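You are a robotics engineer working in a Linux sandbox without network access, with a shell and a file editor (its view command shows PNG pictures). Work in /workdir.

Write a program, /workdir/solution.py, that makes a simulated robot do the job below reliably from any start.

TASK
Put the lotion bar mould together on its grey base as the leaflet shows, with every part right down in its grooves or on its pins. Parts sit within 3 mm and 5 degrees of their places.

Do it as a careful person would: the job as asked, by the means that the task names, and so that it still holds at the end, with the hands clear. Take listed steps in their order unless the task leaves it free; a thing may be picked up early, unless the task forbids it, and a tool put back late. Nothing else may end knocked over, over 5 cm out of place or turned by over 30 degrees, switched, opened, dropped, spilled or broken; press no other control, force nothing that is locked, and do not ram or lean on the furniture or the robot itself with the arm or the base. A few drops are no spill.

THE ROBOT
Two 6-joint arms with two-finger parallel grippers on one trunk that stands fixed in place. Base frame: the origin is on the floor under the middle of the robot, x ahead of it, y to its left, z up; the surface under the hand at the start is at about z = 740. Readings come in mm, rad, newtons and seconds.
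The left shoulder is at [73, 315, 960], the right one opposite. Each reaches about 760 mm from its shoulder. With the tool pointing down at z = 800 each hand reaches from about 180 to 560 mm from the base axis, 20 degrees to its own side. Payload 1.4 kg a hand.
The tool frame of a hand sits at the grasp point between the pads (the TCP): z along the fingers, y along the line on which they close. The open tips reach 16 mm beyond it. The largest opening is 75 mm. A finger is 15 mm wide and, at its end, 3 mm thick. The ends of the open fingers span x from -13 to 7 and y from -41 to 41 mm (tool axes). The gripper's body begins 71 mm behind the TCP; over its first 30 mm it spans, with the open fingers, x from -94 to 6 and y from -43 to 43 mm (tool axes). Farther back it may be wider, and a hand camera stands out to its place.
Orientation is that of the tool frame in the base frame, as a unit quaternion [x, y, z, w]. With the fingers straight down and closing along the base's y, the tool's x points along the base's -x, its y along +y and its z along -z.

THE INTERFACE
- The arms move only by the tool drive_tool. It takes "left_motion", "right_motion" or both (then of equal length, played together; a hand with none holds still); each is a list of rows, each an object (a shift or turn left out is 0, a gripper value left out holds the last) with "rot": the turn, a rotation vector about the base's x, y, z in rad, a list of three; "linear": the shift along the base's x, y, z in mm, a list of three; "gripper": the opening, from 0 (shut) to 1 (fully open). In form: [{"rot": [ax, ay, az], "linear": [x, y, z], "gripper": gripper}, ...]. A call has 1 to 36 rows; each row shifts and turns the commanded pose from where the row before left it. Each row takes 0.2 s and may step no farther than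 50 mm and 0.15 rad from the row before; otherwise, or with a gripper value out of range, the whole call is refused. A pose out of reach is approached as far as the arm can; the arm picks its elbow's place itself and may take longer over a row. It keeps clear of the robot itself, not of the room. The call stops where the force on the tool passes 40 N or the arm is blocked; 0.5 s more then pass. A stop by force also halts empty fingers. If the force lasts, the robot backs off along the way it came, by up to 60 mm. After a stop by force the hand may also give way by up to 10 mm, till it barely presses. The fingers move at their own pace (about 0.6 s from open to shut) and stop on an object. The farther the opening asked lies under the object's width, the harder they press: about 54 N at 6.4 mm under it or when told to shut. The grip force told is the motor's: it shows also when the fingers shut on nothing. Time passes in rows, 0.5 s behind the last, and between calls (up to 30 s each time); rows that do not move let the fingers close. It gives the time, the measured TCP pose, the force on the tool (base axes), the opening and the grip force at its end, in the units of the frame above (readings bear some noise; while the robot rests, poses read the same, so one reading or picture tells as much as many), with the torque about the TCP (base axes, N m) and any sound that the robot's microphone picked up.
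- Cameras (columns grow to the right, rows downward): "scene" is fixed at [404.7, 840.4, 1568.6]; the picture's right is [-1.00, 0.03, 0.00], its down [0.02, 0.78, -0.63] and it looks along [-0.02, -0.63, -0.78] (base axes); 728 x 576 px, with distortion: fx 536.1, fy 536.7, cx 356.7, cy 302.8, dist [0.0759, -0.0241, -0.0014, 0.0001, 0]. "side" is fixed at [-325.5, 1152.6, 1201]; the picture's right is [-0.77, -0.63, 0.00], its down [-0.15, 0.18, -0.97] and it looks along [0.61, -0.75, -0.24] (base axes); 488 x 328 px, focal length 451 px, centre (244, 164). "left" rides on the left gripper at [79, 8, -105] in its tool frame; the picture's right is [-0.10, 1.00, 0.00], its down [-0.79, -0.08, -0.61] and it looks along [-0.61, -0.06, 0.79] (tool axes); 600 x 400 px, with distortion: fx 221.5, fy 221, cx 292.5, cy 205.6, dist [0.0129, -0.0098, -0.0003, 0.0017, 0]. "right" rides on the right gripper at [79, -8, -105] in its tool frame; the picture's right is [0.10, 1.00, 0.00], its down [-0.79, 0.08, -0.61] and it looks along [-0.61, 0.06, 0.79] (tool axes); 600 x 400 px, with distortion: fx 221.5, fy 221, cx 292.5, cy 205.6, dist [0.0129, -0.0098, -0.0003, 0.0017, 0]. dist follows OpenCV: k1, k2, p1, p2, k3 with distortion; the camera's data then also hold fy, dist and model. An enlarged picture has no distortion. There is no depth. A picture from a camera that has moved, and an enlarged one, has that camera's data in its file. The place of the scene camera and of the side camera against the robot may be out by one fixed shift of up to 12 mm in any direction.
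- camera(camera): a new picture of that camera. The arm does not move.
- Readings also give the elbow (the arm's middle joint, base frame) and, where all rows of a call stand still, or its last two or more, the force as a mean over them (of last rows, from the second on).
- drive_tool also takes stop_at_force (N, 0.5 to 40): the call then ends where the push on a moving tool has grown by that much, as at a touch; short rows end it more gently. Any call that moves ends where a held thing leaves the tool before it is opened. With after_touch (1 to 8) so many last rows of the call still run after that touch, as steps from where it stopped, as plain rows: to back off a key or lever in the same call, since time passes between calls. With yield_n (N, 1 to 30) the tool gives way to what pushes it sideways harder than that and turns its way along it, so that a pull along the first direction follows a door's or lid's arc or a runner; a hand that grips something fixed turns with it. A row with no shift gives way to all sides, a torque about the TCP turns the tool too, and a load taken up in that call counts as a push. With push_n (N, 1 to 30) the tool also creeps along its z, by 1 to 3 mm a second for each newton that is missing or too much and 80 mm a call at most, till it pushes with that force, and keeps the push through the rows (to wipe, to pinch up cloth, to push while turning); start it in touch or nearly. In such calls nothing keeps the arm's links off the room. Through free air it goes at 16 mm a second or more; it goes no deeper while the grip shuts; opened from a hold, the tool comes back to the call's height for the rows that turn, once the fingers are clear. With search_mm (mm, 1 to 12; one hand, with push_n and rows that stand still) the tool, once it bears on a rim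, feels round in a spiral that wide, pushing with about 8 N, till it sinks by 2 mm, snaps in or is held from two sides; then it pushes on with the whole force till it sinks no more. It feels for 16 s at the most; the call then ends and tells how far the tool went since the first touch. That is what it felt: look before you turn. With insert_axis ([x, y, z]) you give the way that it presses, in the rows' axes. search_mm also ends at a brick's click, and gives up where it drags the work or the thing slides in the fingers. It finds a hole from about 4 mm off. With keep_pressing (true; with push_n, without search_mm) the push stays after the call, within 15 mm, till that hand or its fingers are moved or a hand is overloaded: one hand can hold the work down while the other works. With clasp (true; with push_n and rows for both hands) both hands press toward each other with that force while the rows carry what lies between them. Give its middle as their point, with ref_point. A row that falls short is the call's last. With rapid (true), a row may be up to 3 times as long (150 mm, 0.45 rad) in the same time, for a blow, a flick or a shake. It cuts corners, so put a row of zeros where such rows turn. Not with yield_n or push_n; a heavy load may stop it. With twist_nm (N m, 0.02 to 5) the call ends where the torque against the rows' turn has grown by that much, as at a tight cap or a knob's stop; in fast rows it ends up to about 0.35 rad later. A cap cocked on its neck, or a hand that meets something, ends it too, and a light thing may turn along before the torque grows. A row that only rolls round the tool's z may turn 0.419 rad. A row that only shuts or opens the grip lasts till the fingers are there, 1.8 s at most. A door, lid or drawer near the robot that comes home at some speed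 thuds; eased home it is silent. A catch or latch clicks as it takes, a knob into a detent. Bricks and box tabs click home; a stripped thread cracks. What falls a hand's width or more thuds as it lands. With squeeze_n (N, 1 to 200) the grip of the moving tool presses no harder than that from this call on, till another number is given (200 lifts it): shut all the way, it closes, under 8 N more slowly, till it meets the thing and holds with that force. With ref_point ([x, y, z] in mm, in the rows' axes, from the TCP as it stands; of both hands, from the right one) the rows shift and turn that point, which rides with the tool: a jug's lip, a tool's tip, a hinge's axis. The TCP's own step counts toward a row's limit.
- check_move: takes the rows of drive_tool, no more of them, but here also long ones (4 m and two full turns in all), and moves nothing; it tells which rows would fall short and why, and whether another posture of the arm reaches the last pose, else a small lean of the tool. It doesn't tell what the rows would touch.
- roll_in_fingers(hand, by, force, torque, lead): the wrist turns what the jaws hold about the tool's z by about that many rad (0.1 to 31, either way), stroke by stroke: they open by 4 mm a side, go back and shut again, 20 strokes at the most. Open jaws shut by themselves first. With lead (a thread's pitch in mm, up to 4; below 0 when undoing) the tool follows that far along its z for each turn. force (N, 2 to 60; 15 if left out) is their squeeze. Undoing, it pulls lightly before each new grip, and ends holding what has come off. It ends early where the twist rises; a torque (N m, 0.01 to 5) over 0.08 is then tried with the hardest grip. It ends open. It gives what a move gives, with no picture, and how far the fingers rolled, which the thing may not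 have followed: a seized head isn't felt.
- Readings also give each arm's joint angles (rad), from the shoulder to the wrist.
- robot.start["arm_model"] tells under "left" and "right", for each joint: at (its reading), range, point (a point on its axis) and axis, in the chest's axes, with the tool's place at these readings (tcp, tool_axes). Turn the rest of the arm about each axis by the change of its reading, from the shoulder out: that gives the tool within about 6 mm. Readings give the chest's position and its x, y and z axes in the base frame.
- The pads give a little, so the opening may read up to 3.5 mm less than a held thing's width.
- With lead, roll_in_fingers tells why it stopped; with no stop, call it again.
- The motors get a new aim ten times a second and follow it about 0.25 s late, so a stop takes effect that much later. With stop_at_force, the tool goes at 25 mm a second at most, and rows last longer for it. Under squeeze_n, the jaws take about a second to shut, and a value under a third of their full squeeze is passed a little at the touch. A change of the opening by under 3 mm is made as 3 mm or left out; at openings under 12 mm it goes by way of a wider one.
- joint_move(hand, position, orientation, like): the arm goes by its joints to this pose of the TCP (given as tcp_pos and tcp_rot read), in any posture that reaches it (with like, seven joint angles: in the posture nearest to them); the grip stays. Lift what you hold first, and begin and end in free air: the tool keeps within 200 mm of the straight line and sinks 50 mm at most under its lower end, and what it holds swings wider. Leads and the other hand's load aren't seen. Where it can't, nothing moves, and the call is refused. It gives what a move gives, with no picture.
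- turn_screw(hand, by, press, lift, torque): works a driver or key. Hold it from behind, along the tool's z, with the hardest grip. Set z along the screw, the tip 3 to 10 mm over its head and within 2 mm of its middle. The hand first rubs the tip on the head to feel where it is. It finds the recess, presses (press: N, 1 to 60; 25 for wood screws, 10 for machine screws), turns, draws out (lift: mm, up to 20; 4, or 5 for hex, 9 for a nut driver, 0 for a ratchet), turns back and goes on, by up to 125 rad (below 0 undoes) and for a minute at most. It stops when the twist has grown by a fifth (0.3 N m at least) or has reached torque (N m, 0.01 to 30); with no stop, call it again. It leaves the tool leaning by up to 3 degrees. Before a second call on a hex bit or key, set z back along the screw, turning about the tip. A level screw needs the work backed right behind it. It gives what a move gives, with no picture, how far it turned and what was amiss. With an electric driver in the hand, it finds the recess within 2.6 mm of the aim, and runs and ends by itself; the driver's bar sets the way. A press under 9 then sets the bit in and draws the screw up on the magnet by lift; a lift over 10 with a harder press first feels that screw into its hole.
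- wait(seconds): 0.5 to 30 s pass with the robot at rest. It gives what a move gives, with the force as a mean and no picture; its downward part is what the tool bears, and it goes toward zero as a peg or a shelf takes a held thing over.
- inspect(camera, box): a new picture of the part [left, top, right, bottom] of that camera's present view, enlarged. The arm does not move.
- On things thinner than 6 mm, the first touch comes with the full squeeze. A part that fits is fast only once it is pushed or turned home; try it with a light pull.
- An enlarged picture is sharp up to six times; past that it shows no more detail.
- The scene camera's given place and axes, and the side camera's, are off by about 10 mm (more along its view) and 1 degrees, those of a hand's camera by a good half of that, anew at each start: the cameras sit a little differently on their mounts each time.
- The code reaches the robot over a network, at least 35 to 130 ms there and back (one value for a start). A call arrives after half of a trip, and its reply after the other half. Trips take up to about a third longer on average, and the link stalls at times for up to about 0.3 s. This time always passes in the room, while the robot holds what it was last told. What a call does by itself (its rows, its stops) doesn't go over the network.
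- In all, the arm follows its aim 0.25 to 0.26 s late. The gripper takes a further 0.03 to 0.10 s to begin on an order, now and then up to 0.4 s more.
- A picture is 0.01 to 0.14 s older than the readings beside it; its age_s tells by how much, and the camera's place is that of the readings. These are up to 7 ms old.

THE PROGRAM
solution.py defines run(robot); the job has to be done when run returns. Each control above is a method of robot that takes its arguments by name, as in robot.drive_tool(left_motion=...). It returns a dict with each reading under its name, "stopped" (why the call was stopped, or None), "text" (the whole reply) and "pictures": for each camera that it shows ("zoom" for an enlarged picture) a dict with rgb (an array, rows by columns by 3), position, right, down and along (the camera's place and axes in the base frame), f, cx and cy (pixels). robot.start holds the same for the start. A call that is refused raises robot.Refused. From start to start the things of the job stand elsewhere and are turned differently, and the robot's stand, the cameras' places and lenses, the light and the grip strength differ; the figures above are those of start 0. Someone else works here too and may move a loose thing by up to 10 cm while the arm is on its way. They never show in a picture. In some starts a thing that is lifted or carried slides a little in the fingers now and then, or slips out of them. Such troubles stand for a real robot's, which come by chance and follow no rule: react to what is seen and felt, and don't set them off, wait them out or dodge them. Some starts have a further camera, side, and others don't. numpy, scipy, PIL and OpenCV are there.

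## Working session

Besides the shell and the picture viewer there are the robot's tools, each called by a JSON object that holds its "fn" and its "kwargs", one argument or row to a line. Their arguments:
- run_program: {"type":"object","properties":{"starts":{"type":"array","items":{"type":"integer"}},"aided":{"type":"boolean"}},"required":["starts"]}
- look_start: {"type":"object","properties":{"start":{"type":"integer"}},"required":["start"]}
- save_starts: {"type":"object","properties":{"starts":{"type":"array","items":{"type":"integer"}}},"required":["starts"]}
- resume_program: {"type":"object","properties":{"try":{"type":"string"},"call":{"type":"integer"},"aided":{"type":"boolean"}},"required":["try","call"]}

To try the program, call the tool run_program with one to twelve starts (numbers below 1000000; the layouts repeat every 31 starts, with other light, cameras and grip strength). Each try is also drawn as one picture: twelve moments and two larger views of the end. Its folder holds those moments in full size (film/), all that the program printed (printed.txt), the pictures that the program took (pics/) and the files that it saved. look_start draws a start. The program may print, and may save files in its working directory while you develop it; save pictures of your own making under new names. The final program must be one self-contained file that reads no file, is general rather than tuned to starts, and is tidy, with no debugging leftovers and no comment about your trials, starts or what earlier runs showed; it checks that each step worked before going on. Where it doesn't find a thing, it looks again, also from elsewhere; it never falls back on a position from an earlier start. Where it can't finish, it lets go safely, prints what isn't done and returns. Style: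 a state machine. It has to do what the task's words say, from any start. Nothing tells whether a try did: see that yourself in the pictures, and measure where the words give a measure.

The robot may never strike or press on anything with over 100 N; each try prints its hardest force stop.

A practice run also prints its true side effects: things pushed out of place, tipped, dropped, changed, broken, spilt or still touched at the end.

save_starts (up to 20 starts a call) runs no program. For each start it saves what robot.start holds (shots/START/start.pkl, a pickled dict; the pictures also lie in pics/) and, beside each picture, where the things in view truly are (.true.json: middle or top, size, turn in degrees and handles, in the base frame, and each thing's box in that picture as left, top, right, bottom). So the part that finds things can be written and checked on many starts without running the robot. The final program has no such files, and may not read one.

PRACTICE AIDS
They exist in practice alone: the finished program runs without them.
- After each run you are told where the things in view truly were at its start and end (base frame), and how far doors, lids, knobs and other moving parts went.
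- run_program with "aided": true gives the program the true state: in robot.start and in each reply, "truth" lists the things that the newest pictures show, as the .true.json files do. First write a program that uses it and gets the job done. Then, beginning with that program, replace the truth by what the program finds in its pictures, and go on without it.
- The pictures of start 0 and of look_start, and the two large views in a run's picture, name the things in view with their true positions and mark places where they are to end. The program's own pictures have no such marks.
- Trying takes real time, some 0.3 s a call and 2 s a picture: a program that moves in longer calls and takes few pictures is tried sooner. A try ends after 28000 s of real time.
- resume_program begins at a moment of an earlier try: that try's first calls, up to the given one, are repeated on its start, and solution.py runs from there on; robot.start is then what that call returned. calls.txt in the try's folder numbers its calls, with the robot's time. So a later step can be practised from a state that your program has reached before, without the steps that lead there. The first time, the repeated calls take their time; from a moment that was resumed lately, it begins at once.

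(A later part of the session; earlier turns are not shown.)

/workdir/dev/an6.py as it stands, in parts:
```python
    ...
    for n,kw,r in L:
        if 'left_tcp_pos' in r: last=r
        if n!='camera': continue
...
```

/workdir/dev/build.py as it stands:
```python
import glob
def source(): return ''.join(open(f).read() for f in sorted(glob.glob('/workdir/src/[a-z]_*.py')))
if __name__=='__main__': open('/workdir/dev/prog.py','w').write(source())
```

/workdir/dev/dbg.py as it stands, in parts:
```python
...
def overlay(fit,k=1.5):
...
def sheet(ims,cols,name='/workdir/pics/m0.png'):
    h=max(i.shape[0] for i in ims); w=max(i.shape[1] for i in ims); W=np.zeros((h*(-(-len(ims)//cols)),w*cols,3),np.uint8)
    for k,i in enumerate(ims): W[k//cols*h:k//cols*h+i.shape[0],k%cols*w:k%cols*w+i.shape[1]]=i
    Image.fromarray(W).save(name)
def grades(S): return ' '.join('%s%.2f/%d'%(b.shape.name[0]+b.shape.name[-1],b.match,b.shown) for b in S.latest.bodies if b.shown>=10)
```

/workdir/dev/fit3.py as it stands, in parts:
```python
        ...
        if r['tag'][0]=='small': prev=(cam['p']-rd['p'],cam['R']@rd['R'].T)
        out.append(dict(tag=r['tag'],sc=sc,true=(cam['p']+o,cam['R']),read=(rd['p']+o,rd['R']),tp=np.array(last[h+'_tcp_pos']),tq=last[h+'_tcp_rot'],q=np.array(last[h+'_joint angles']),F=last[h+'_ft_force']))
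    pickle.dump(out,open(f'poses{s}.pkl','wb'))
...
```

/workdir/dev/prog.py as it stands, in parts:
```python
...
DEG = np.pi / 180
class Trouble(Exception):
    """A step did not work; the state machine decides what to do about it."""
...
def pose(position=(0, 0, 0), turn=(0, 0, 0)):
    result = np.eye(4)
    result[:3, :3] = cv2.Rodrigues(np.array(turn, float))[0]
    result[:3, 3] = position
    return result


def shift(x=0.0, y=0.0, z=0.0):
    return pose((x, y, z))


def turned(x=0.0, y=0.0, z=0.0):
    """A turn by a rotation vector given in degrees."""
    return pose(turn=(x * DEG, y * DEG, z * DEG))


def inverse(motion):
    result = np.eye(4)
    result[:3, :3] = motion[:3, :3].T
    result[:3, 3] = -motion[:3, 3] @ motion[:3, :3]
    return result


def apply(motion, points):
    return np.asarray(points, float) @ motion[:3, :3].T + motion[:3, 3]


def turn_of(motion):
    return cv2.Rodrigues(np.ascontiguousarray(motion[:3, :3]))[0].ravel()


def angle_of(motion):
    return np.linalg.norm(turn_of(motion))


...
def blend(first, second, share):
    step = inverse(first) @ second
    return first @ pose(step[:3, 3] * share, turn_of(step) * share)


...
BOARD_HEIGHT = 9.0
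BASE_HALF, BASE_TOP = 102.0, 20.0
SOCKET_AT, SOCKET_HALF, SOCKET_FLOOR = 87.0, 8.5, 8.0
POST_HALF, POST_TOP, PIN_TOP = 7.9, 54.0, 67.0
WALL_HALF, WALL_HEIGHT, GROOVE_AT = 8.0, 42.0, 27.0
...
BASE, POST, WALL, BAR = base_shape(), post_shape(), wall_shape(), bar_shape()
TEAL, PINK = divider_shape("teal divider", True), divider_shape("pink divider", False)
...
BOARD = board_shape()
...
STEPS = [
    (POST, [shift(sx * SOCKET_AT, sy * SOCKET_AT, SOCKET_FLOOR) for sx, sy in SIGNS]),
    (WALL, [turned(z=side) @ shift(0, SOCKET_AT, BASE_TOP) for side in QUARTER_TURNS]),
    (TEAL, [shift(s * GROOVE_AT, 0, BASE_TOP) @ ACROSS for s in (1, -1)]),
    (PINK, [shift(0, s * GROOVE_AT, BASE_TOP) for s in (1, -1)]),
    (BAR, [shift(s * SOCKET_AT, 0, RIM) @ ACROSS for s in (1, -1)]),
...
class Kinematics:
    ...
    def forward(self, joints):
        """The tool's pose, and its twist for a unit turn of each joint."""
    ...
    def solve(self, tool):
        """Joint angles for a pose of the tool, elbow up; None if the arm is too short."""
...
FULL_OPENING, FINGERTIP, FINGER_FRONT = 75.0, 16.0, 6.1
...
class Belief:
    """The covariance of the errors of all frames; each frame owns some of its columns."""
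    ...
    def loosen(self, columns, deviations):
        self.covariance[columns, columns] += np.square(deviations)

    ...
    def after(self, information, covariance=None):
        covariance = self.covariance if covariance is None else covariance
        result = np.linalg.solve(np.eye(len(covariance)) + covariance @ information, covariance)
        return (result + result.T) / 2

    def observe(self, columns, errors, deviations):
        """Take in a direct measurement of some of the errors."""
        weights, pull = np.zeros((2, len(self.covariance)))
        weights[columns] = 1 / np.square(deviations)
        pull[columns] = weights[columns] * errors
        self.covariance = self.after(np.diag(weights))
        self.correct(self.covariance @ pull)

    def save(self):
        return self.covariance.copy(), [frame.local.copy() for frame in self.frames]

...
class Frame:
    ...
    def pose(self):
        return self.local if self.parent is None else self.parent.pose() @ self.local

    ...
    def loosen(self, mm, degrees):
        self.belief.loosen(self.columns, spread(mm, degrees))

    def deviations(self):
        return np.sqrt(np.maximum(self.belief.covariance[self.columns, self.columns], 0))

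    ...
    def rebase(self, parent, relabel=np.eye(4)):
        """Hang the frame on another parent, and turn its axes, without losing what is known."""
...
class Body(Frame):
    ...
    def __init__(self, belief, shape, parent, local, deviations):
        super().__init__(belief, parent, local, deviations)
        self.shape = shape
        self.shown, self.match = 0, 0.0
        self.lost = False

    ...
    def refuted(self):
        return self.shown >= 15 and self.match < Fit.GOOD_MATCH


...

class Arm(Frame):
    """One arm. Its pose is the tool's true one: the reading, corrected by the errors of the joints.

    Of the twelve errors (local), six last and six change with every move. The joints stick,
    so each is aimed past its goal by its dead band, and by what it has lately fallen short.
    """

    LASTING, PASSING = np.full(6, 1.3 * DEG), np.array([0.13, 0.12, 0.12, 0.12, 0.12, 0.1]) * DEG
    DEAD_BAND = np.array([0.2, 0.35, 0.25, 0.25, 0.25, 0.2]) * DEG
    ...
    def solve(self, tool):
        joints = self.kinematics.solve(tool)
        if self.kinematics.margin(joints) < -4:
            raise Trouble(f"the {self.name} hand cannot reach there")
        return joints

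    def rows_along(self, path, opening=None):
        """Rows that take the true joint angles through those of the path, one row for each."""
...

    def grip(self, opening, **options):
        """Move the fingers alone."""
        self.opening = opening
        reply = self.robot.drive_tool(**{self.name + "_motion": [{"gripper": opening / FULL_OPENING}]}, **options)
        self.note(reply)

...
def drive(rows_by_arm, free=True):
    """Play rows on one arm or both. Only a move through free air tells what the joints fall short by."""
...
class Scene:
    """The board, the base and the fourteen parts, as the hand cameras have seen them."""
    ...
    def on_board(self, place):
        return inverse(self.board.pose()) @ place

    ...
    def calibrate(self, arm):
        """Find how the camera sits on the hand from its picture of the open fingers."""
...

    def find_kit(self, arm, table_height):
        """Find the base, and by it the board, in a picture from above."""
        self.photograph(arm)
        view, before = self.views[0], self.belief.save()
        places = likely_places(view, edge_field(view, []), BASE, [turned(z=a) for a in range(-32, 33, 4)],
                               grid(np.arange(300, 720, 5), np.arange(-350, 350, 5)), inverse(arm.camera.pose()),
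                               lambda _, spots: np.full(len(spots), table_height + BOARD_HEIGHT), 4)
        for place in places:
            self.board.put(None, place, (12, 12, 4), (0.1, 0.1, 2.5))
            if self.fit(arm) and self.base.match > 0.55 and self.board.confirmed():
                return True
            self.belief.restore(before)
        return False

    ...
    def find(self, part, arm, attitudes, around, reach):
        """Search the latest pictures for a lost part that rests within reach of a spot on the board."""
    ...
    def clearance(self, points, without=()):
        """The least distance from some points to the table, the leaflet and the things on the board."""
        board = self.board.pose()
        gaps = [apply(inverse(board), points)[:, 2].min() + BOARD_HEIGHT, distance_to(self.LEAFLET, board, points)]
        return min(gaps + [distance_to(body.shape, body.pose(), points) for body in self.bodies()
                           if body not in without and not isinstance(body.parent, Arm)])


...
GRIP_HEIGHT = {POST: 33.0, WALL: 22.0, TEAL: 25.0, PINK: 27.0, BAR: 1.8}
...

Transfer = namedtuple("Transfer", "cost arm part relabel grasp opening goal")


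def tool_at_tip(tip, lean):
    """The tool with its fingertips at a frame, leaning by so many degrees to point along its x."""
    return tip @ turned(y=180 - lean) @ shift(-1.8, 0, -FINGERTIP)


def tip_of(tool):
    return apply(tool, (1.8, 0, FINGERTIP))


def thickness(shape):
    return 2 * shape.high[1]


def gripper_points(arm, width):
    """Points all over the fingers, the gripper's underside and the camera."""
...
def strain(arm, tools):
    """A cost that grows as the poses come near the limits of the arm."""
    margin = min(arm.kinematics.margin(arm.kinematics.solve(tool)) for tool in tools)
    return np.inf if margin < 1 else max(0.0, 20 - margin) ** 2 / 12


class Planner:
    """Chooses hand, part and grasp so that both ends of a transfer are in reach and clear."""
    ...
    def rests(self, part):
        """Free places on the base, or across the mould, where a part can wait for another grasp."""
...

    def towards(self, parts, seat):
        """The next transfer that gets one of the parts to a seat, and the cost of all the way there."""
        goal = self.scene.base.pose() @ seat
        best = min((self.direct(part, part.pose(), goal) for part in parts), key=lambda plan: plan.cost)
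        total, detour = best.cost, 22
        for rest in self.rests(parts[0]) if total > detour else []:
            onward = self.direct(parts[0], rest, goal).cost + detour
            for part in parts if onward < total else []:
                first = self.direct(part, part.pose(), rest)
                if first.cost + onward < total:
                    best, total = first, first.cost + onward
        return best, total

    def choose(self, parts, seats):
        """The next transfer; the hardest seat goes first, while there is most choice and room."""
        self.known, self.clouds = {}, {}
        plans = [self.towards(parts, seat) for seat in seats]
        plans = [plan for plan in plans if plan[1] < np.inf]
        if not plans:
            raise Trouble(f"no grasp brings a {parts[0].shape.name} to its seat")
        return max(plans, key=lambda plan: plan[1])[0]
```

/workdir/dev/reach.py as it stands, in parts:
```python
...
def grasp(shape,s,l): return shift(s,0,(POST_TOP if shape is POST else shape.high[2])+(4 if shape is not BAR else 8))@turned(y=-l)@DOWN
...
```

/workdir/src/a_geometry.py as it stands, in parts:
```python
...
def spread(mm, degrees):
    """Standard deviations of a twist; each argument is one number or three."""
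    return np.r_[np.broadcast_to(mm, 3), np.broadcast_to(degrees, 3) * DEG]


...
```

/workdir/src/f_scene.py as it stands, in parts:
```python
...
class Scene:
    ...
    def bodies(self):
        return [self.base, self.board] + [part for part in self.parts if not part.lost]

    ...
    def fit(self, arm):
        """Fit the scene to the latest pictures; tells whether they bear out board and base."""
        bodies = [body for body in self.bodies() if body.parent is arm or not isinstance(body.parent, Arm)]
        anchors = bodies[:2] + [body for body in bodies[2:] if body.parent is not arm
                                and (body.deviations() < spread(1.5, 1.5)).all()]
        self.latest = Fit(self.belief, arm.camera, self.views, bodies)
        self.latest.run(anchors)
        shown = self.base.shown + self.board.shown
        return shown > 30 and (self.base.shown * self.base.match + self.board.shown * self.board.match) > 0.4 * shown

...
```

```bash
cd /workdir; python3 - <<'E'
import re
p='src/e_arm.py'; s=open(p).read()
s=s.replace('''class Arm(Frame):''','''def eased(count):
    share = np.arange(1, count + 1) / count
    return share ** 2 * (3 - 2 * share)


def line(start, goal, pace):
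    """Poses along a straight way, on average pace mm apart; a degree counts as 4 mm."""
    length = max(np.linalg.norm(goal[:3, 3] - start[:3, 3]), 4 * angle_of(inverse(start) @ goal) / DEG)
    return [blend(start, goal, share) for share in eased(int(length / pace) + 2)]


class Arm(Frame):''')
s=s.replace('''    def grip(self, opening, **options):''','''    def straight_path(self, goals, pace):
        stops = [self.pose()] + list(goals)
        return [self.solve(tool) for start, goal in zip(stops, stops[1:]) for tool in line(start, goal, pace)]

    def raised(self, tool, floor):
        """The pose, lifted as far as it takes to have the fingertips and their load above a floor."""
        points = [(0, y, FINGERTIP) for y in (-40, 40)]
        if self.held:
            points = np.r_[points, apply(self.held.local, self.held.shape.corners)]
        return shift(z=max(0.0, floor - apply(tool, points)[:, 2].min())) @ tool

    def high_path(self, goal, floor):
        """A way that rises to the floor, keeps above it, and ends at the goal or straight over it."""
        up, over = self.raised(self.pose(), floor), self.raised(goal, floor)
        first, last = self.solve(up), self.solve(over)
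        count = max(np.linalg.norm(over[:3, 3] - up[:3, 3]) / 28, abs(last - first).max() / 0.085)
        path = self.straight_path([up], 14) if up[2, 3] > self.pose()[2, 3] + 3 else []
        for share in eased(int(count) + 3):
            joints = first + share * (last - first)
            higher = self.kinematics.solve(self.raised(self.kinematics.forward(joints)[0], floor))
            path.append(joints if higher is None else higher)
        return path

    def glide(self, *goals, pace=5.0, free=True):
        drive({self: self.rows_along(self.straight_path(goals, pace))}, free)

    def grip(self, opening, **options):''')
open(p,'w').write(s)

p='src/g_plan.py'; s=open(p).read()
s=s.replace('''Transfer = namedtuple("Transfer", "cost arm part relabel grasp opening goal")''','''Transfer = namedtuple("Transfer", "cost arm part relabel grasp opening goal")
Plan = namedtuple("Plan", "cost transfer seat final")''')
i=s.index('    def towards(')
s=s[:i]+'''    def towards(self, parts, seat):
        """The cheapest way to get one of the parts to a seat, with its first transfer."""
        goal = self.scene.base.pose() @ seat
        direct = min((self.direct(part, part.pose(), goal) for part in parts), key=lambda way: way.cost)
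        best, detour = Plan(direct.cost, direct, seat, True), 22
        for rest in self.rests(parts[0]) if best.cost > detour else []:
            onward = self.direct(parts[0], rest, goal).cost + detour
            for part in parts if onward < best.cost else []:
                first = self.direct(part, part.pose(), rest)
                if first.cost + onward < best.cost:
                    best = Plan(first.cost + onward, first, seat, False)
        return best

    def choose(self, parts, seats):
        """The hardest seat goes first, while there is most choice and room."""
        self.known, self.clouds = {}, {}
        plans = [plan for plan in (self.towards(parts, seat) for seat in seats) if plan.cost < np.inf]
        if not plans:
            raise Trouble(f"no grasp brings a {parts[0].shape.name} to its seat")
        return max(plans, key=lambda plan: plan.cost)
'''
open(p,'w').write(s)
E
cat > src/h_skills.py <<'E'


# ------------------------------------------------------------------ moving about and looking

CRUISE_HEIGHT = 100.0


def gap_between(first, second, points):
    return np.linalg.norm(apply(first, points) - apply(second, points), axis=-1).max()


def corners_of(body):
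    return apply(body.pose(), body.shape.corners)


class Mover:
    """Takes the hands from place to place, over the kit and out of each other's way."""

    def __init__(self, scene, arms):
        self.scene, self.arms = scene, arms
        self.out = set()

    def floor(self):
        return self.scene.board.pose()[2, 3] + CRUISE_HEIGHT

    def travel(self, goals, opening=None):
        """Bring each arm named to its goal, or straight over it; any other one retires."""
        for arm in self.out - set(goals):
            self.retire(arm)
        self.out |= set(goals)
        drive({arm: arm.rows_along(arm.high_path(goal, self.floor()), opening) for arm, goal in goals.items()})

    def retire(self, arm):
        aside = tool_at_tip(shift(270, 470 * arm.side, self.floor() + 90), 0)
        drive({arm: arm.rows_along(arm.high_path(aside, self.floor()))})
        self.out.discard(arm)

    def servo(self, arm, target, tolerance, focus, tries=4):
        """Move and look until the tool is at a target that is worked out anew after each look."""
        for _ in range(tries):
            arm.glide(target())
            self.scene.look(arm, focus())
            if gap_between(arm.pose(), target(), [(-20, 0, FINGERTIP), (20, 0, FINGERTIP)]) < tolerance:
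                return

    def viewpoints(self, spot):
        """Arms and poses from which a hand camera has a good view of a spot on the board."""
        spot = apply(self.scene.board.pose(), (*spot, 20))
        for aside, distance, slant in ((0, 280, 35), (-35, 290, 40), (35, 290, 40), (0, 330, 30), (0, 340, 48)):
            for arm in sorted(self.arms, key=lambda arm: -arm.side * spot[1]):
                away = spot - arm.kinematics.points[0]
                heading = turned(z=np.arctan2(away[1], away[0]) / DEG + aside)
                camera = spot - apply(heading @ turned(y=-slant), (0, 0, -distance))
                tool = shift(*camera) @ heading @ turned(y=230 - slant) @ shift(*-arm.mount[:3, 3])
                if strain(arm, [tool]) < 25 and self.scene.clearance(apply(tool, gripper_points(arm, 75))) > 14:
                    yield arm, tool
                    break


# ------------------------------------------------------------------ taking and leaving a part

def take(mover, transfer):
    """Grasp the part and draw it straight up."""
    scene, arm, part = mover.scene, transfer.arm, transfer.part
    shape = part.shape
    part.rebase(part.parent, transfer.relabel)

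    def above(height):
        return lambda: shift(z=height) @ part.pose() @ transfer.grasp

    def focus():
        return corners_of(part)

    mover.travel({arm: above(0)()}, transfer.opening)
    for height, tolerance in ((None, None), (shape.high[2] - GRIP_HEIGHT[shape] + 9, 1.6), (0, 1.3)):
        if height is None:
            part.loosen(0.7, 0.7)
            scene.look(arm, focus())
        else:
            mover.servo(arm, above(height), tolerance, focus)
        if part.refuted():
            part.lost = True
            raise Trouble(f"a {shape.name} is not where it was")
    arm.grip(0)
    if abs(arm.width + 1 - thickness(shape)) > 2.8:
        raise Trouble(f"the fingers did not close on the {shape.name}")
    part.rebase(arm)
    part.loosen((0.5, 1.5, 0.5), (2, 1, 2))
    arm.held = part
    twist = turn_of(inverse(part.local) @ inverse(transfer.grasp))
    scene.belief.observe(part.columns[[1, 3, 5]], (apply(inverse(part.local), (1.8, 0, FINGERTIP))[1], twist[0], twist[2]),
                         (0.3 + 0.01 * GRIP_HEIGHT[shape], 0.6 * DEG, 0.6 * DEG))
    scene.look(arm, focus())
    arm.glide(shift(z=16) @ arm.pose(), pace=4, free=False)


def leave(mover, arm):
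    """Let the arm relax, open the fingers a little and draw them up."""
    scene, part = mover.scene, arm.held
    arm.glide(arm.pose(), free=False)
    scene.look(arm, corners_of(part))
    part.rebase(scene.base)
    arm.held = None
    arm.grip(max(thickness(part.shape) + 8, 13))
    part.loosen(0.5, 1.0)
    scene.look(arm, corners_of(part))
    arm.glide(shift(z=part.shape.high[2] - GRIP_HEIGHT[part.shape] + 12) @ arm.pose())
    part.loosen(0.5, 1.0)
    scene.look(arm, corners_of(part))


# ------------------------------------------------------------------ fitting a part

class Fitter:
    """Brings the held part to a goal in the base's frame, looking after every move."""

    TRIES = 10

    def __init__(self, mover, arm, goal):
        self.mover, self.scene, self.arm, self.goal = mover, mover.scene, arm, goal
        self.part = arm.held

    def place(self):
        """Where the part is, in the frame of its goal."""
        return inverse(self.scene.base.pose() @ self.goal) @ self.part.pose()

    def tool_for(self, place):
        return self.scene.base.pose() @ self.goal @ place @ inverse(self.part.local)

    def look(self):
        self.part.loosen((0.15, 0.05, 0.15), (0.1, 0.3, 0.1))
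        self.scene.look(self.arm, corners_of(self.part))
        if self.part.refuted():
            self.part.loosen((4, 0.3, 4), (0.5, 6, 0.5))
            self.scene.look(self.arm, corners_of(self.part))
        if self.part.refuted():
            raise Trouble(f"the {self.part.shape.name} is no longer in the fingers as it was")

    def move(self, *places, pace=2.5, free=False):
        self.arm.glide(*map(self.tool_for, places), pace=pace, free=free)
        self.look()

    def arrive(self):
        self.mover.travel({self.arm: self.tool_for(np.eye(4))})
        self.look()

    def hover(self, place, tolerance=1.0):
        """Come to rest at a pose in free air; place is a function that gives it."""
        for _ in range(4):
            self.move(place(), pace=6, free=True)
            if gap_between(self.place(), place(), self.part.shape.corners) < tolerance:
                return

    def set_down(self):
        self.arrive()
        self.hover(lambda: shift(z=8), 2.5)
        self.move(shift(z=-2))

    def push_home(self):
        """Press down, rocking the part more each time that it hangs."""
        for attempt in range(6):
            height = apply(self.place(), self.part.shape.corners[::2])[:, 2]
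            if attempt and height.max() < 1.0:
                return
            rock = [shift(x * attempt, y * attempt, min(height.min() - 4, 6)) for x, y in ((1, 0), (0, 1), (-1, 0), (0, -1))]
            self.move(*rock[:4 * (attempt > 0)], shift(z=-3 - 2 * attempt), pace=3.5)
        raise Trouble(f"the {self.part.shape.name} does not go right down")

    def fit_post(self):
        """Dip one corner into the socket, slide it to the socket's corner, and stand the post up."""
        depth, corner = BASE_TOP - SOCKET_FLOOR, POST_HALF

        def tilted(aside, height, tilt=4.0):
            return shift(-corner + aside, -corner + aside, depth + height) @ turned(tilt, -tilt) @ shift(corner, corner)

        self.arrive()
        self.move(tilted(1.0, 14), pace=10, free=True)
        for _ in range(self.TRIES):
            self.hover(lambda: tilted(1.0, 4), 1.3)
            self.move(tilted(1.0, -3), tilted(-2.5, -4), tilted(-1.5, -7, 1.0), pace=1.5)
            if self.place()[2, 3] < depth - 2.5:
                return self.push_home()
            self.move(shift(z=5) @ self.place())
        raise Trouble("the post does not find its socket")

    def fit_between(self, supports):
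        """Enter the end nearer to the camera into its support, then the other end, and push home."""
        shape = self.part.shape
        entry = {WALL: WALL_HEIGHT, BAR: PIN_TOP - POST_TOP}.get(shape, WALL_HEIGHT)
        back_off, first_pitch = (0.0, 3.0) if shape is BAR else (1.5, 5.0)

        def mouth(end):
            nominal = apply(self.goal, (end * SOCKET_AT, 0, entry))
            support = min(supports, key=lambda body: np.linalg.norm(body.seat[:2, 3] - nominal[:2]))
            return apply(inverse(self.goal) @ support.local @ inverse(support.seat), nominal)

        def entering(along, near, far):
            """The part with its ends so high over their mouths, and shifted along from the near one."""
            start, span = mouth(-1), mouth(1) - mouth(-1)
            return (shift(start[0] + along, start[1], entry + near) @ turned(z=np.arctan2(span[1], span[0]) / DEG)
                    @ turned(y=(near - far) / (2 * SOCKET_AT) / DEG) @ shift(SOCKET_AT))

        def height(end):
            return apply(self.place(), (end * shape.high[0], 0, 0))[2] - entry

        rise = 2 * SOCKET_AT * first_pitch * DEG
        self.arrive()
        for _ in range(self.TRIES):
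            self.hover(lambda: entering(back_off, 3.5, 3.5 + rise), 1.5)
            self.move(entering(back_off, -6, rise - 6))
            if height(-1) < -2.5:
                break
            self.move(shift(z=4) @ self.place())
        else:
            raise Trouble(f"the near end of the {shape.name} does not go in")
        for _ in range(self.TRIES):
            self.move(entering(-0.7 * back_off, -7, 3.5))
            self.move(entering(-0.7 * back_off, -7, -6))
            if height(1) < -2.5:
                return self.push_home()
        raise Trouble(f"the far end of the {shape.name} does not go in")


# ------------------------------------------------------------------ sliding the base

def slide_base(mover, contacts, way_in, goal):
    """Set both shut hands against the base and slide it to a goal on the board.

    contacts holds each tool's pose in the base's frame; way_in is the last shift towards it.
    """
    scene, arms = mover.scene, mover.arms
    base = scene.base

    def move(place, offset, pace, free=True):
        paths = {arm: [] for arm in arms}
        for arm in arms:
            goal = place @ shift(*offset) @ contacts[arm]
            count = int(np.linalg.norm(place[:3, 3] + offset - base.pose()[:3, 3]) / pace) + 5
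            paths[arm] = [arm.solve(blend(arm.pose(), goal, share)) for share in eased(count)]
        drive({arm: arm.rows_along(paths[arm]) for arm in arms}, free)

    def look():
        for arm in arms:
            scene.look(arm)

    mover.travel({arm: base.pose() @ shift(*-way_in) @ contacts[arm] for arm in arms}, 0)
    look()
    for offset in (-way_in + (0, 0, 20), -way_in, -way_in):
        move(base.pose(), offset, 5)
        look()
    unloaded = [arm.shortfall.copy() for arm in arms]
    move(base.pose(), 0.15 * way_in, 3, free=False)
    look()
    for _ in range(12):
        left = gap_between(base.local, goal, BASE.corners)
        if left < 8:
            break
        target = scene.board.pose() @ blend(base.local, goal, min(1.0, 28 / left))
        before = sum(apply(arm.pose(), (0, 0, FINGERTIP)) for arm in arms) / 2
        move(target, np.zeros(3), 3)
        moved = sum(apply(arm.pose(), (0, 0, FINGERTIP)) for arm in arms) / 2 - before
        base.local = scene.on_board(shift(*moved[:2]) @ base.pose())
        base.loosen((4, 4, 0), (0, 0, 2))
        look()
    for arm, shortfall in zip(arms, unloaded):
        arm.shortfall = shortfall
    drive({arm: arm.rows_along(arm.straight_path([arm.pose(), shift(*-way_in) @ arm.pose()], 3)) for arm in arms})
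    base.loosen((1, 1, 0), (0, 0, 0.5))
    look()


def draw_base(mover, distance):
    """Hook a fingertip into each near socket and draw the base towards the robot."""
    contacts = {arm: tool_at_tip(shift(-SOCKET_AT, arm.side * SOCKET_AT, BASE_TOP - 6.5) @ turned(z=-90 * arm.side), 18)
                for arm in mover.arms}
    slide_base(mover, contacts, np.array([0, 0, -12.0]), shift(-distance))


def return_base(mover):
    """Push the base back to its place by its near side."""
    contacts = {arm: shift(-BASE_HALF - 3, arm.side * 85, 8) @ turned(y=-25) @ tool_at_tip(turned(z=-90 * arm.side), 18)
                for arm in mover.arms}
    slide_base(mover, contacts, np.array([12.0, 0, 0]), np.eye(4))
E
cat > src/i_machine.py <<'E'


# ------------------------------------------------------------------ the job

class Assembly:
    """The state machine. Each state is a method that returns the name of the next one."""

    TABLE_HEIGHT = 740.0

    def __init__(self, robot):
        belief = Belief()
        self.arms = [Arm(belief, robot, name) for name in ("left", "right")]
        self.scene = Scene(belief)
        self.scene.board.local = shift(z=self.TABLE_HEIGHT + BOARD_HEIGHT)
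        self.mover, self.planner = Mover(self.scene, self.arms), Planner(self.scene, self.arms)
        self.plan = None
        self.state = "find_kit"

    def step(self):
        self.state = getattr(self, self.state)()

    def seated(self, shape):
        return [part for part in self.scene.parts if part.shape is shape and part.seat is not None]

    def open_seats(self):
        """The shape and the free seats of the first step that is not complete."""
        for shape, seats in STEPS:
            free = [seat for seat in seats
                    if not any(np.allclose(seat[:3, 3], part.seat[:3, 3], atol=1) for part in self.seated(shape))]
            if free:
                return shape, free
        return None, []

    def find_kit(self):
        scene, (left, right) = self.scene, self.arms
        for arm in self.arms:
            scene.calibrate(arm)
        self.mover.travel({arm: tool_at_tip(shift(330, 170 * arm.side, self.TABLE_HEIGHT + 205), 0) for arm in self.arms})
        if not (scene.find_kit(left, self.TABLE_HEIGHT) or scene.find_kit(right, self.TABLE_HEIGHT)):
            raise Trouble("the kit is not in sight")
        for arm in self.arms:
            scene.look(arm)
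        return "survey"

    def survey(self):
        scene = self.scene
        for spot in ((0, -260), (0, 200), (0, 340)):
            arm, tool = next(self.mover.viewpoints(spot))
            self.mover.travel({arm: tool}, FULL_OPENING)
            scene.look(arm)
            for part in scene.parts:
                if part.refuted() and abs(part.local[1, 3] - spot[1]) < 150:
                    part.lost = True
        return "search"

    def search(self):
        scene = self.scene
        spots = [(0, 300), (60, 200), (60, 440), (-70, 440), (-70, 200)]
        for views in itertools.zip_longest(*[[(spot, *view) for view in self.mover.viewpoints(spot)] for spot in spots]):
            for spot, arm, tool in filter(None, views):
                lost = [part for part in scene.parts if part.lost]
                if not lost:
                    return "draw"
                self.mover.travel({arm: tool}, FULL_OPENING)
                scene.look(arm)
                for part in lost:
                    if not scene.find(part, arm, [turned(z=a) for a in range(0, 180, 5)], np.array(spot), 150):
                        break
        raise Trouble("a part is missing")

    def draw(self):
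        draw_base(self.mover, min(125, self.scene.board.pose()[0, 3] - 390))
        return "choose"

    def choose(self):
        shape, seats = self.open_seats()
        if shape is None:
            return "push_back"
        if self.plan and not self.plan.final:
            seats = [self.plan.seat]
        self.plan = self.planner.choose([part for part in self.scene.parts if part.shape is shape and part.seat is None], seats)
        return "pick"

    def pick(self):
        take(self.mover, self.plan.transfer)
        return "fit"

    def fit(self):
        transfer = self.plan.transfer
        shape = transfer.part.shape
        fitter = Fitter(self.mover, transfer.arm, transfer.goal)
        if not self.plan.final:
            fitter.set_down()
        elif shape is POST:
            fitter.fit_post()
        else:
            fitter.fit_between(self.seated(POST if shape in (WALL, BAR) else WALL))
        return "release"

    def release(self):
        transfer = self.plan.transfer
        leave(self.mover, transfer.arm)
        if self.plan.final:
            transfer.part.seat = transfer.goal
        return "choose"

    def push_back(self):
        return_base(self.mover)
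        return "finish"

    def finish(self):
        for arm in self.arms:
            self.mover.retire(arm)
        return None


def run(robot):
    assembly = Assembly(robot)
    while assembly.state:
        assembly.step()
E
sed -i 's/^        self.lost = False$/        self.lost, self.seat = False, None/' src/d_filter.py
cat > dev/harness.py <<'E'
"""dev only: runs prog with logging, checkpoints and overlays. config in /workdir/dev/cfg.json"""
from dbg import *
import json, sys, io, traceback, os
import prog
from prog import DEG
SHAPES={n:getattr(prog,n) for n in 'BASE POST WALL TEAL PINK BAR BOARD'.split()}
class Proxy:
    def __init__(s,r,n): s.r=r; s.start=r.start; s.n=n; s.last=r.start; s.truth=r.start.get('truth')
    def __getattr__(s,name):
        f=getattr(s.r,name)
        def g(**k):
            r=f(**k); s.n+=1
            if 'left_tcp_pos' in r: s.last=r
            if r.get('truth'): s.truth=r['truth']
            if r.get('stopped'): log('STOPPED',r['stopped'])
            return r
        return g
class P(pickle.Pickler):
    def persistent_id(s,o):
        if isinstance(o,Proxy): return 'robot'
        if isinstance(o,(prog.View,prog.Fit)): return 'none'
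        for n,v in SHAPES.items():
            if o is v: return n
class U(pickle.Unpickler):
    def persistent_load(s,i): return RB if i=='robot' else None if i=='none' else SHAPES[i]
def load(path): return U(open(path,'rb')).load()
RB=None; LOG=None
def log(*a):
    if LOG: print('[%d]'%RB.n,*a,file=LOG,flush=True)
def vec(T): return '(%s | %s)'%(' '.join('%.1f'%v for v in T[:3,3]),' '.join('%.1f'%v for v in prog.turn_of(T)/DEG))
def wrap(cls,name,after):
    f=getattr(cls,name)
    def g(*a,**k):
        try: r=f(*a,**k)
        except prog.Trouble as e: after(e,*a,**k); raise
        after(r,*a,**k); return r
    setattr(cls,name,g)
def save_look(S,arm,tag=''):
    ims=overlay(S.latest,1.0); W=np.concatenate([i[:390,:590] for i in ims],1)
    Image.fromarray(W).save('look/%04d.jpg'%RB.n,quality=88)
def on_look(r,S,arm,*a,**k):
    log('  look',arm.name[0],'FAIL' if isinstance(r,Exception) else '',grades(S),'tip',prog.tip_of(prog.inverse(S.base.pose())@arm.pose()).round(1),'w%.1f'%arm.width); save_look(S,arm)
def on_find(r,S,part,arm,*a,**k): log('  find',part.shape.name,r,vec(part.local),'%.2f'%part.match); save_look(S,arm)
def on_move(r,F,*places,**k): log('  move to',vec(places[-1]),'got',vec(F.place()),'hand',vec(prog.inverse(F.part.local)@prog.turned(y=180)),'F',RB.last[F.arm.name+'_ft_force'])
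def run(robot):
    global RB,LOG
    cfg=json.load(open('/workdir/dev/cfg.json')); os.makedirs('look',exist_ok=True); os.makedirs('ck',exist_ok=True); LOG=open('log.txt','w')
    wrap(prog.Scene,'look',on_look); wrap(prog.Scene,'find',on_find); wrap(prog.Fitter,'move',on_move)
    if robot.start.get('t',0)>0:
        RB=Proxy(robot,int(os.path.basename(cfg['resume']).split('_')[0])); A=load(cfg['resume'])
        if cfg.get('state'): A.state=cfg['state']
    else: RB=Proxy(robot,0); A=prog.Assembly(RB)
    t0=time.time(); k=0
    if cfg.get('hook'): exec(open(cfg['hook']).read(),{'A':A,'RB':RB,'log':log,'vec':vec,'H':sys.modules[__name__],**vars(prog)})
    try:
        while A.state:
            P(open('ck/%04d_%s.pkl'%(RB.n,A.state),'wb')).dump(A)
            done=sum(p.seat is not None for p in A.scene.parts)
            if A.state==cfg.get('stop') and done>=cfg.get('stop_at',0) and k: break
            x=''
            if A.state=='pick':
                T=A.plan.transfer; x='%s %s at %s goal %s final %s cost %.0f grasp %s open %.0f'%(T.arm.name,T.part.shape.name,vec(A.scene.on_board(T.part.pose())),vec(T.goal),A.plan.final,A.plan.cost,vec(T.grasp@prog.turned(y=180)),T.opening)
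            log('STATE',A.state,'t=%.0f real=%.0f'%(RB.last['t'],time.time()-t0),x); A.step(); k+=1
    except Exception as e:
        log(traceback.format_exc()); print('EXC',repr(e))
    for p in A.scene.parts:
        if p.seat is not None: log('seated',p.shape.name,vec(prog.inverse(p.seat)@p.local))
    print('calls',RB.n,'state',A.state,'seated',sum(p.seat is not None for p in A.scene.parts),'real %.0f'%(time.time()-t0))
E
cp solution.py dev/old_solution.py
cat > solution.py <<'E'
import sys; sys.path.insert(0,'/workdir/dev')
import harness
def run(robot): harness.run(robot)
E
echo '{"stop":"choose","stop_at":1}' > dev/cfg.json
python3 dev/build.py; cd dev; python3 t_seq.py 2>&1 | cut -c1-200 | tail -22
```

```text
4 [504.97  76.55 743.07] -0.5273118930241314 t 0.10091082417235082 big [0.84 1.62 0.86] small [0.15 0.51 0.11]
    [ 1.09  0.36 -0.09 -1.17  1.62  0.59] [-7.64  1.05  2.73]
    [-0.4   0.59  0.34 -0.18  0.25  0.41] [-3.63 -0.16 -4.55]
   parts off [[-0.0, 0.4, 0.2, 0.2, -0.2, 0.5, 0.3, 0.2, -0.3, -0.2, -0.2, -0.2, -0.1, -0.0], [1.3, 1.5, 1.6, 1.4, 0.5, 0.9, 1.4, 1.6, -0.1, -0.2, -0.2, -0.4, -0.6, -0.8], [-0.0, -0.5, -0.5, -0.3, 0.4
10 [500.29  32.58 744.56] 0.36587879342136354 t 0.09926205265278719 big [0.84 1.91 0.93] small [0.15 0.44 0.13]
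    [-0.46  0.65  0.09  0.55  0.07  0.25] [  0.48   5.57 -10.42]
    [ 0.28  0.11  0.25 -0.03  0.39  1.56] [-7.63 -6.99  1.26]
   parts off [[-0.0, 0.3, 0.2, 0.2, -0.1, 0.2, 0.3, 0.3, -0.3, -0.3, -0.3, -0.3, -0.2, -0.1], [0.9, 1.2, 1.1, 0.8, 0.5, 0.7, 1.0, 1.1, 0.0, -0.0, -0.4, -0.6, -0.8, -1.3], [0.0, -0.1, -0.4, -0.2, 0.3, 
15 [444.23 132.43 746.32] 0.25165846760282384 t 0.09652226798388423 big [1.19 1.8  1.22] small [0.23 0.49 0.13]
    [-0.48  0.26  0.18  1.78 -0.23 -0.53] [-6.26 -6.54  8.61]
    [ 0.75  0.95 -0.81  1.81  1.55 -0.41] [ 9.01 -2.53 -6.44]
   parts off [[-0.1, 0.3, -0.1, 0.1, -0.1, 0.5, 0.2, -0.2, -0.2, -0.3, -0.2, -0.2, -0.2, -0.2], [1.1, 1.3, 1.2, 1.2, 0.6, 0.9, 1.3, 0.8, 0.1, -0.1, -0.3, -0.4, -0.6, -0.9], [0.1, -0.5, -0.0, -0.2, 0.1
base 141 [0.61 0.7  0.83 0.92] false 0 [0. 0. 0.]
board 144 [0.4  0.54 0.67 0.75] false 0 [0. 0. 0.]
teal divider 162 [0.69 0.73 0.86 0.92] false 29 [0.11 0.37 0.58]
pink divider 138 [0.44 0.6  0.75 0.83] false 18 [0.15 0.41 0.53]
lock bar 105 [0.39 0.63 0.83 0.93] false 17 [0.2  0.47 0.71]
corner post 51 [0.52 0.58 0.68 0.76] false 2 [0.29 0.35 0.36]
wall 291 [0.48 0.68 0.74 0.81] false 61 [0.14 0.47 0.87]
```

```bash
cd /workdir; ls src dev; cat dev/cfg.json; cat solution.py; python3 dev/build.py; python3 -c "
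import sys; sys.path.insert(0,'dev'); import harness"
```

```text
dev:
__pycache__
an3.py
an4.py
an5.py
an6.py
build.py
cfg.json
dbg.py
dl.py
ffit.py
ffit2.py
ffit3.py
fit1.py
fit2.pkl
fit2.py
fit3.py
geo.py
groups.pkl
harness.py
kin.py
old_solution.py
poses10.pkl
poses15.pkl
poses4.pkl
prog.py
reach.py
t_find.py
t_mount.py
t_plan.py
t_seq.py

src:
a_geometry.py
b_kin.py
c_vision.py
d_filter.py
e_arm.py
f_scene.py
g_plan.py
h_skills.py
i_machine.py
{"stop":"choose","stop_at":1}
import sys; sys.path.insert(0,'/workdir/dev')
import harness
def run(robot): harness.run(robot)
```

{"fn": "run_program", "kwargs": {
  "starts": [4]
}}

```text
start 4: the program ran to its end; ended at 40 s after 31 calls; force stops 0; side effects: mould base is still touched; picture: runs/011_start4/film.png
truly, at the start (base frame, mm): corner post middle [474.0, 472.0, 782.0], turned -90.0 degrees; corner post middle [474.0, 424.0, 782.0], turned -90.0 degrees; corner post middle [530.0, 472.0, 782.0], turned -90.0 degrees; corner post middle [530.0, 424.0, 782.0], turned -90.0 degrees; mould wall middle [502.0, 374.0, 770.0], turned 0.0 degrees; mould wall middle [502.0, 325.0, 770.0], turned 0.0 degrees; mould wall middle [502.0, 276.0, 770.0], turned 0.0 degrees; mould wall middle [502.0, 227.0, 770.0], turned 0.0 degrees; teal divider middle [502.0, -67.0, 770.0], turned 0.0 degrees; teal divider middle [502.0, -163.0, 770.0], turned 0.0 degrees; pink divider middle [502.0, -115.0, 770.0], turned 0.0 degrees; pink divider middle [502.0, -211.0, 770.0], turned 0.0 degrees; lock bar middle [502.0, -261.0, 762.0], turned 0.0 degrees; lock bar middle [502.0, -311.0, 762.0], turned 0.0 degrees
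truly, at the end (base frame, mm): corner post middle [474.0, 472.0, 782.0], turned -90.0 degrees; corner post middle [474.0, 424.0, 782.0], turned -90.0 degrees; corner post middle [530.0, 472.0, 782.0], turned -90.0 degrees; corner post middle [530.0, 424.0, 782.0], turned -90.0 degrees; mould wall middle [502.0, 374.0, 770.0], turned 0.0 degrees; mould wall middle [502.0, 325.0, 770.0], turned 0.0 degrees; mould wall middle [502.0, 276.0, 770.0], turned 0.0 degrees; mould wall middle [502.0, 227.0, 770.0], turned 0.0 degrees; teal divider middle [502.0, -67.0, 770.0], turned 0.0 degrees; teal divider middle [502.0, -163.0, 770.0], turned 0.0 degrees; pink divider middle [502.0, -115.0, 770.0], turned 0.0 degrees; pink divider middle [502.0, -211.0, 770.0], turned 0.0 degrees; lock bar middle [502.0, -261.0, 762.0], turned 0.0 degrees; lock bar middle [502.0, -311.0, 762.0], turned 0.0 degrees; mould kit board middle [487.0, 80.0, 750.0], turned -90.0 degrees; mould base middle [496.0, 80.0, 759.0], turned -90.0 degrees
EXC Trouble('the pictures do not match the kit')
calls 31 state draw seated 0 real 46
```

```bash
cd /workdir/runs/011_start4; cut -c1-220 log.txt; ls look; cat calls.txt | cut -c1-100 | tail -12
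cat > /workdir/dev/looks.py <<'E'
"""looks.py RUN n1 n2 ... -> pics/m0.png (overlays)"""
import sys,glob; sys.path.insert(0,'/workdir/dev')
from dbg import *
d=glob.glob('/workdir/runs/'+sys.argv[1]+'*')[-1]; ims=[]
for n in sys.argv[2:]:
    im=np.array(Image.open('%s/look/%04d.jpg'%(d,int(n)))); cv2.putText(im,n,(5,20),0,.7,(255,0,255),2); ims.append(im)
sheet(ims,1 if max(i.shape[1] for i in ims)>700 else 2)
E
```

```text
[0] STATE find_kit t=0 real=0 
[5]   look l  be0.95/93 bd0.70/102 wl0.81/21 wl0.60/11 wl0.61/18 wl0.68/31 pr0.79/10 lr0.73/26 lr0.87/53 tip [-169.7   89.4  195.7] w75.0
[6]   look r  be0.94/83 bd0.68/120 wl0.82/43 wl0.96/30 wl0.95/32 wl0.97/31 tr0.94/12 tip [-170.5 -248.9  197.1] w75.0
[6] STATE survey t=5 real=7 
[9]   look r  be0.92/27 bd0.73/129 wl0.89/29 wl0.90/31 wl0.91/24 wl0.89/15 tr0.50/16 lr0.77/18 tip [-115.1 -285.6  114.4] w75.0
[12]   look l  be0.96/81 bd0.88/143 ct0.81/26 ct0.66/32 wl0.67/49 wl0.78/37 wl0.68/30 wl0.70/21 tr0.97/20 pr0.81/11 tip [-117.1  197.4  111.1] w75.0
[14]   look l  be0.97/86 bd0.98/88 ct0.72/21 wl0.76/50 wl0.71/33 wl0.47/29 wl0.81/45 tip [-109.4  297.6  112.2] w75.0
[14] STATE search t=20 real=18 
[14] STATE draw t=20 real=18 
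[16]   look l  be0.96/163 bd0.90/112 wl0.89/113 tip [-90.   91.6  98.6] w0.0
[17]   look r  be0.96/163 bd0.84/136 wl0.99/18 tr0.97/140 tip [-86.3 -89.9  98.5] w0.0
[19]   look l  be0.95/204 bd0.67/45 wl0.85/198 tip [-87.7  88.1  46.2] w0.0
[20]   look r  be0.98/196 bd0.62/85 tr0.96/169 tip [-87.1 -88.4  46. ] w0.0
[22]   look l  be0.96/191 bd0.74/38 wl0.81/218 tip [-86.6  86.7  24.8] w0.0
[23]   look r  be0.94/180 bd0.57/76 tr0.97/177 tip [-86.8 -87.7  23.9] w0.0
[25]   look l  be0.95/192 bd0.68/38 wl0.81/222 tip [-86.   86.5  26. ] w0.0
[26]   look r  be0.95/176 bd0.52/74 tr0.95/176 tip [-87.2 -87.7  23. ] w0.0
[28]   look l  be0.86/186 bd0.65/37 wl0.81/248 tip [-86.7  86.7  18.8] w0.0
[29]   look r  be0.96/174 bd0.55/70 tr0.98/174 tip [-86.4 -87.1  18.2] w0.0
[31]   look l FAIL be0.26/116 bd0.25/50 wl0.11/190 tip [-86.2  85.8  19.3] w0.0
[31] Traceback (most recent call last):
  File "/workdir/dev/harness.py", line 63, in run
    log('STATE',A.state,'t=%.0f real=%.0f'%(RB.last['t'],time.time()-t0),x); A.step(); k+=1
                                                                             ~~~~~~^^
  File "/workdir/dev/prog.py", line 1457, in step
    self.state = getattr(self, self.state)()
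                 ~~~~~~~~~~~~~~~~~~~~~~~~~^^
  File "/workdir/dev/prog.py", line 1509, in draw
    draw_base(self.mover, min(125, self.scene.board.pose()[0, 3] - 390))
    ~~~~~~~~~^^^^^^^^^^^^^^^^^^^^^^^^^^^^^^^^^^^^^^^^^^^^^^^^^^^^^^^^^^^
  File "/workdir/dev/prog.py", line 1430, in draw_base
    slide_base(mover, contacts, np.array([0, 0, -12.0]), shift(-distance))
    ~~~~~~~~~~^^^^^^^^^^^^^^^^^^^^^^^^^^^^^^^^^^^^^^^^^^^^^^^^^^^^^^^^^^^^
  File "/workdir/dev/prog.py", line 1418, in slide_base
    look()
    ~~~~^^
  File "/workdir/dev/prog.py", line 1398, in look
    scene.look(arm)
    ~~~~~~~~~~^^^^^
  File "/workdir/dev/harness.py", line 34, in g
    try: r=f(*a,**k)
           ~^^^^^^^^
  File "/workdir/dev/prog.py", line 967, in look
    raise Trouble("the pictures do not match the kit")
prog.Trouble: the pictures do not match the kit

0005.jpg
0006.jpg
0009.jpg
0012.jpg
0014.jpg
0016.jpg
0017.jpg
0019.jpg
0020.jpg
0022.jpg
0023.jpg
0025.jpg
0026.jpg
0028.jpg
0029.jpg
0031.jpg
20 29.4 s inspect
21 31.5 s drive_tool
22 31.6 s inspect
23 31.8 s inspect
24 34.0 s drive_tool
25 34.3 s inspect
26 34.5 s inspect
27 36.3 s drive_tool
28 36.4 s inspect
29 36.6 s inspect
30 40.2 s drive_tool
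31 40.3 s inspect
```

```bash
cd /workdir; python3 dev/looks.py 011 25 28 29 31
```

```text
(no output)
```

View /workdir/pics/m0.png

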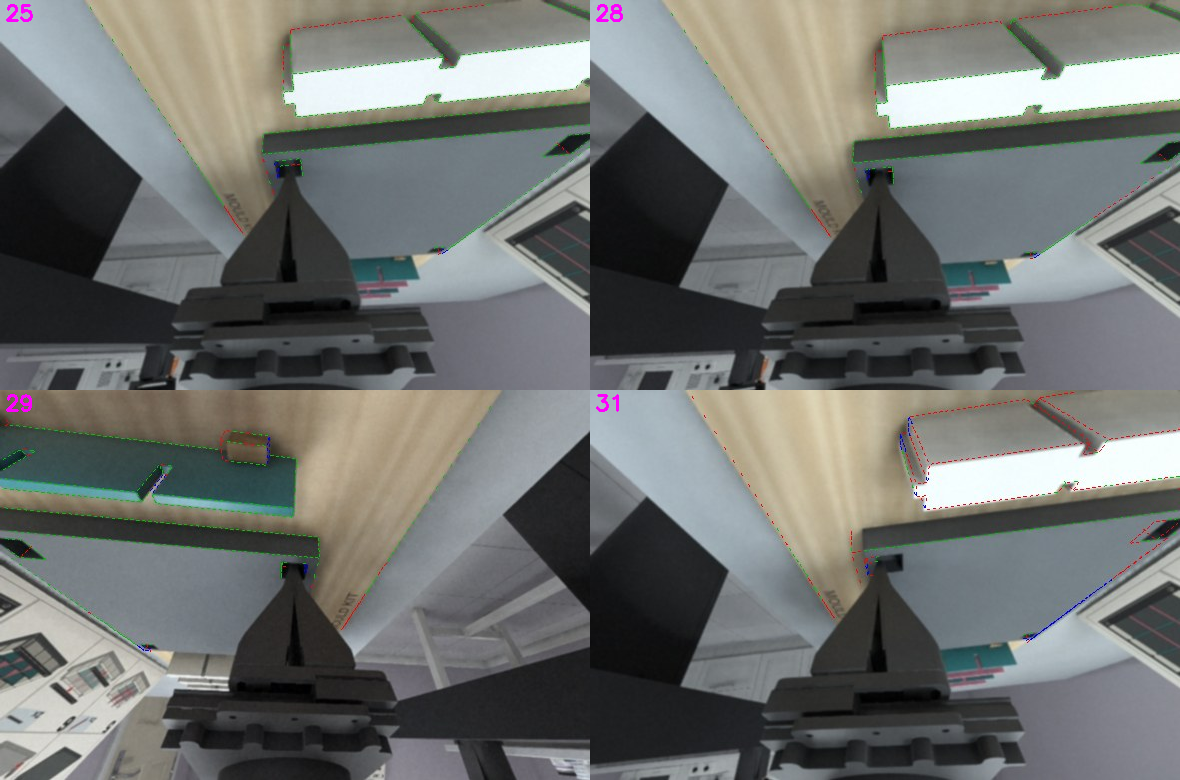

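```bash
cd /workdir; python3 - <<'E'
p='dev/harness.py'; s=open(p).read()
s=s.replace("r=f(**k); s.n+=1","t=time.time(); t0=s.last.get('t',0); r=f(**k); s.n+=1; s.spent[name]=s.spent.get(name,0)+time.time()-t")
s=s.replace("s.truth=r.start.get('truth')","s.truth=r.start.get('truth'); s.spent={}")
s=s.replace("'real %.0f'%(time.time()-t0))","'real %.0f'%(time.time()-t0),{k:round(v) for k,v in RB.spent.items()})")
open(p,'w').write(s)
p='src/f_scene.py'; s=open(p).read()
s=s.replace('''        anchors = bodies[:2] + [body for body in bodies[2:] if body.parent is not arm
                                and (body.deviations() < spread(1.5, 1.5)).all()]
''','''        loose = [body for body in bodies if body.parent is not None and (body.deviations() > spread(1.5, 1.5)).any()]
        anchors = [body for body in bodies if body not in loose and body.parent not in loose + [arm]]
''')
open(p,'w').write(s)
E
python3 dev/build.py
cat > dev/hook1.py <<'E'
S=A.scene; M=A.mover; arm=A.arms[0]; base=S.base
def tip(): return tip_of(inverse(base.pose())@arm.pose())
def at(x,y,z,lean,h=-90): return base.pose()@tool_at_tip(shift(x,y,z)@turned(z=h),lean)
M.travel({arm:at(-60,60,40,18)},0); S.look(arm)
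for x,y,lean in ((-60,60,18),(-60,60,0),(-87,87,18),(-87,90,18),(-87,88,0),(-87,89,30)):
    for k in range(2): arm.glide(at(x,y,28,lean)); S.look(arm)
    out=[tip().round(1).tolist()]
    for z in (14,5,-5):
        arm.glide(at(x,y,z,lean),free=False); S.look(arm); out.append((tip().round(1).tolist(),RB.last['left_ft_force'][2]))
    print(x,y,lean,out)
    arm.glide(at(x,y,30,lean))
A.state=None
E
echo '{"resume":"/workdir/runs/011_start4/ck/0014_draw.pkl","hook":"/workdir/dev/hook1.py"}' > dev/cfg.json; ls runs/011_start4/ck
```

```text
0000_find_kit.pkl
0006_survey.pkl
0014_draw.pkl
0014_search.pkl
```

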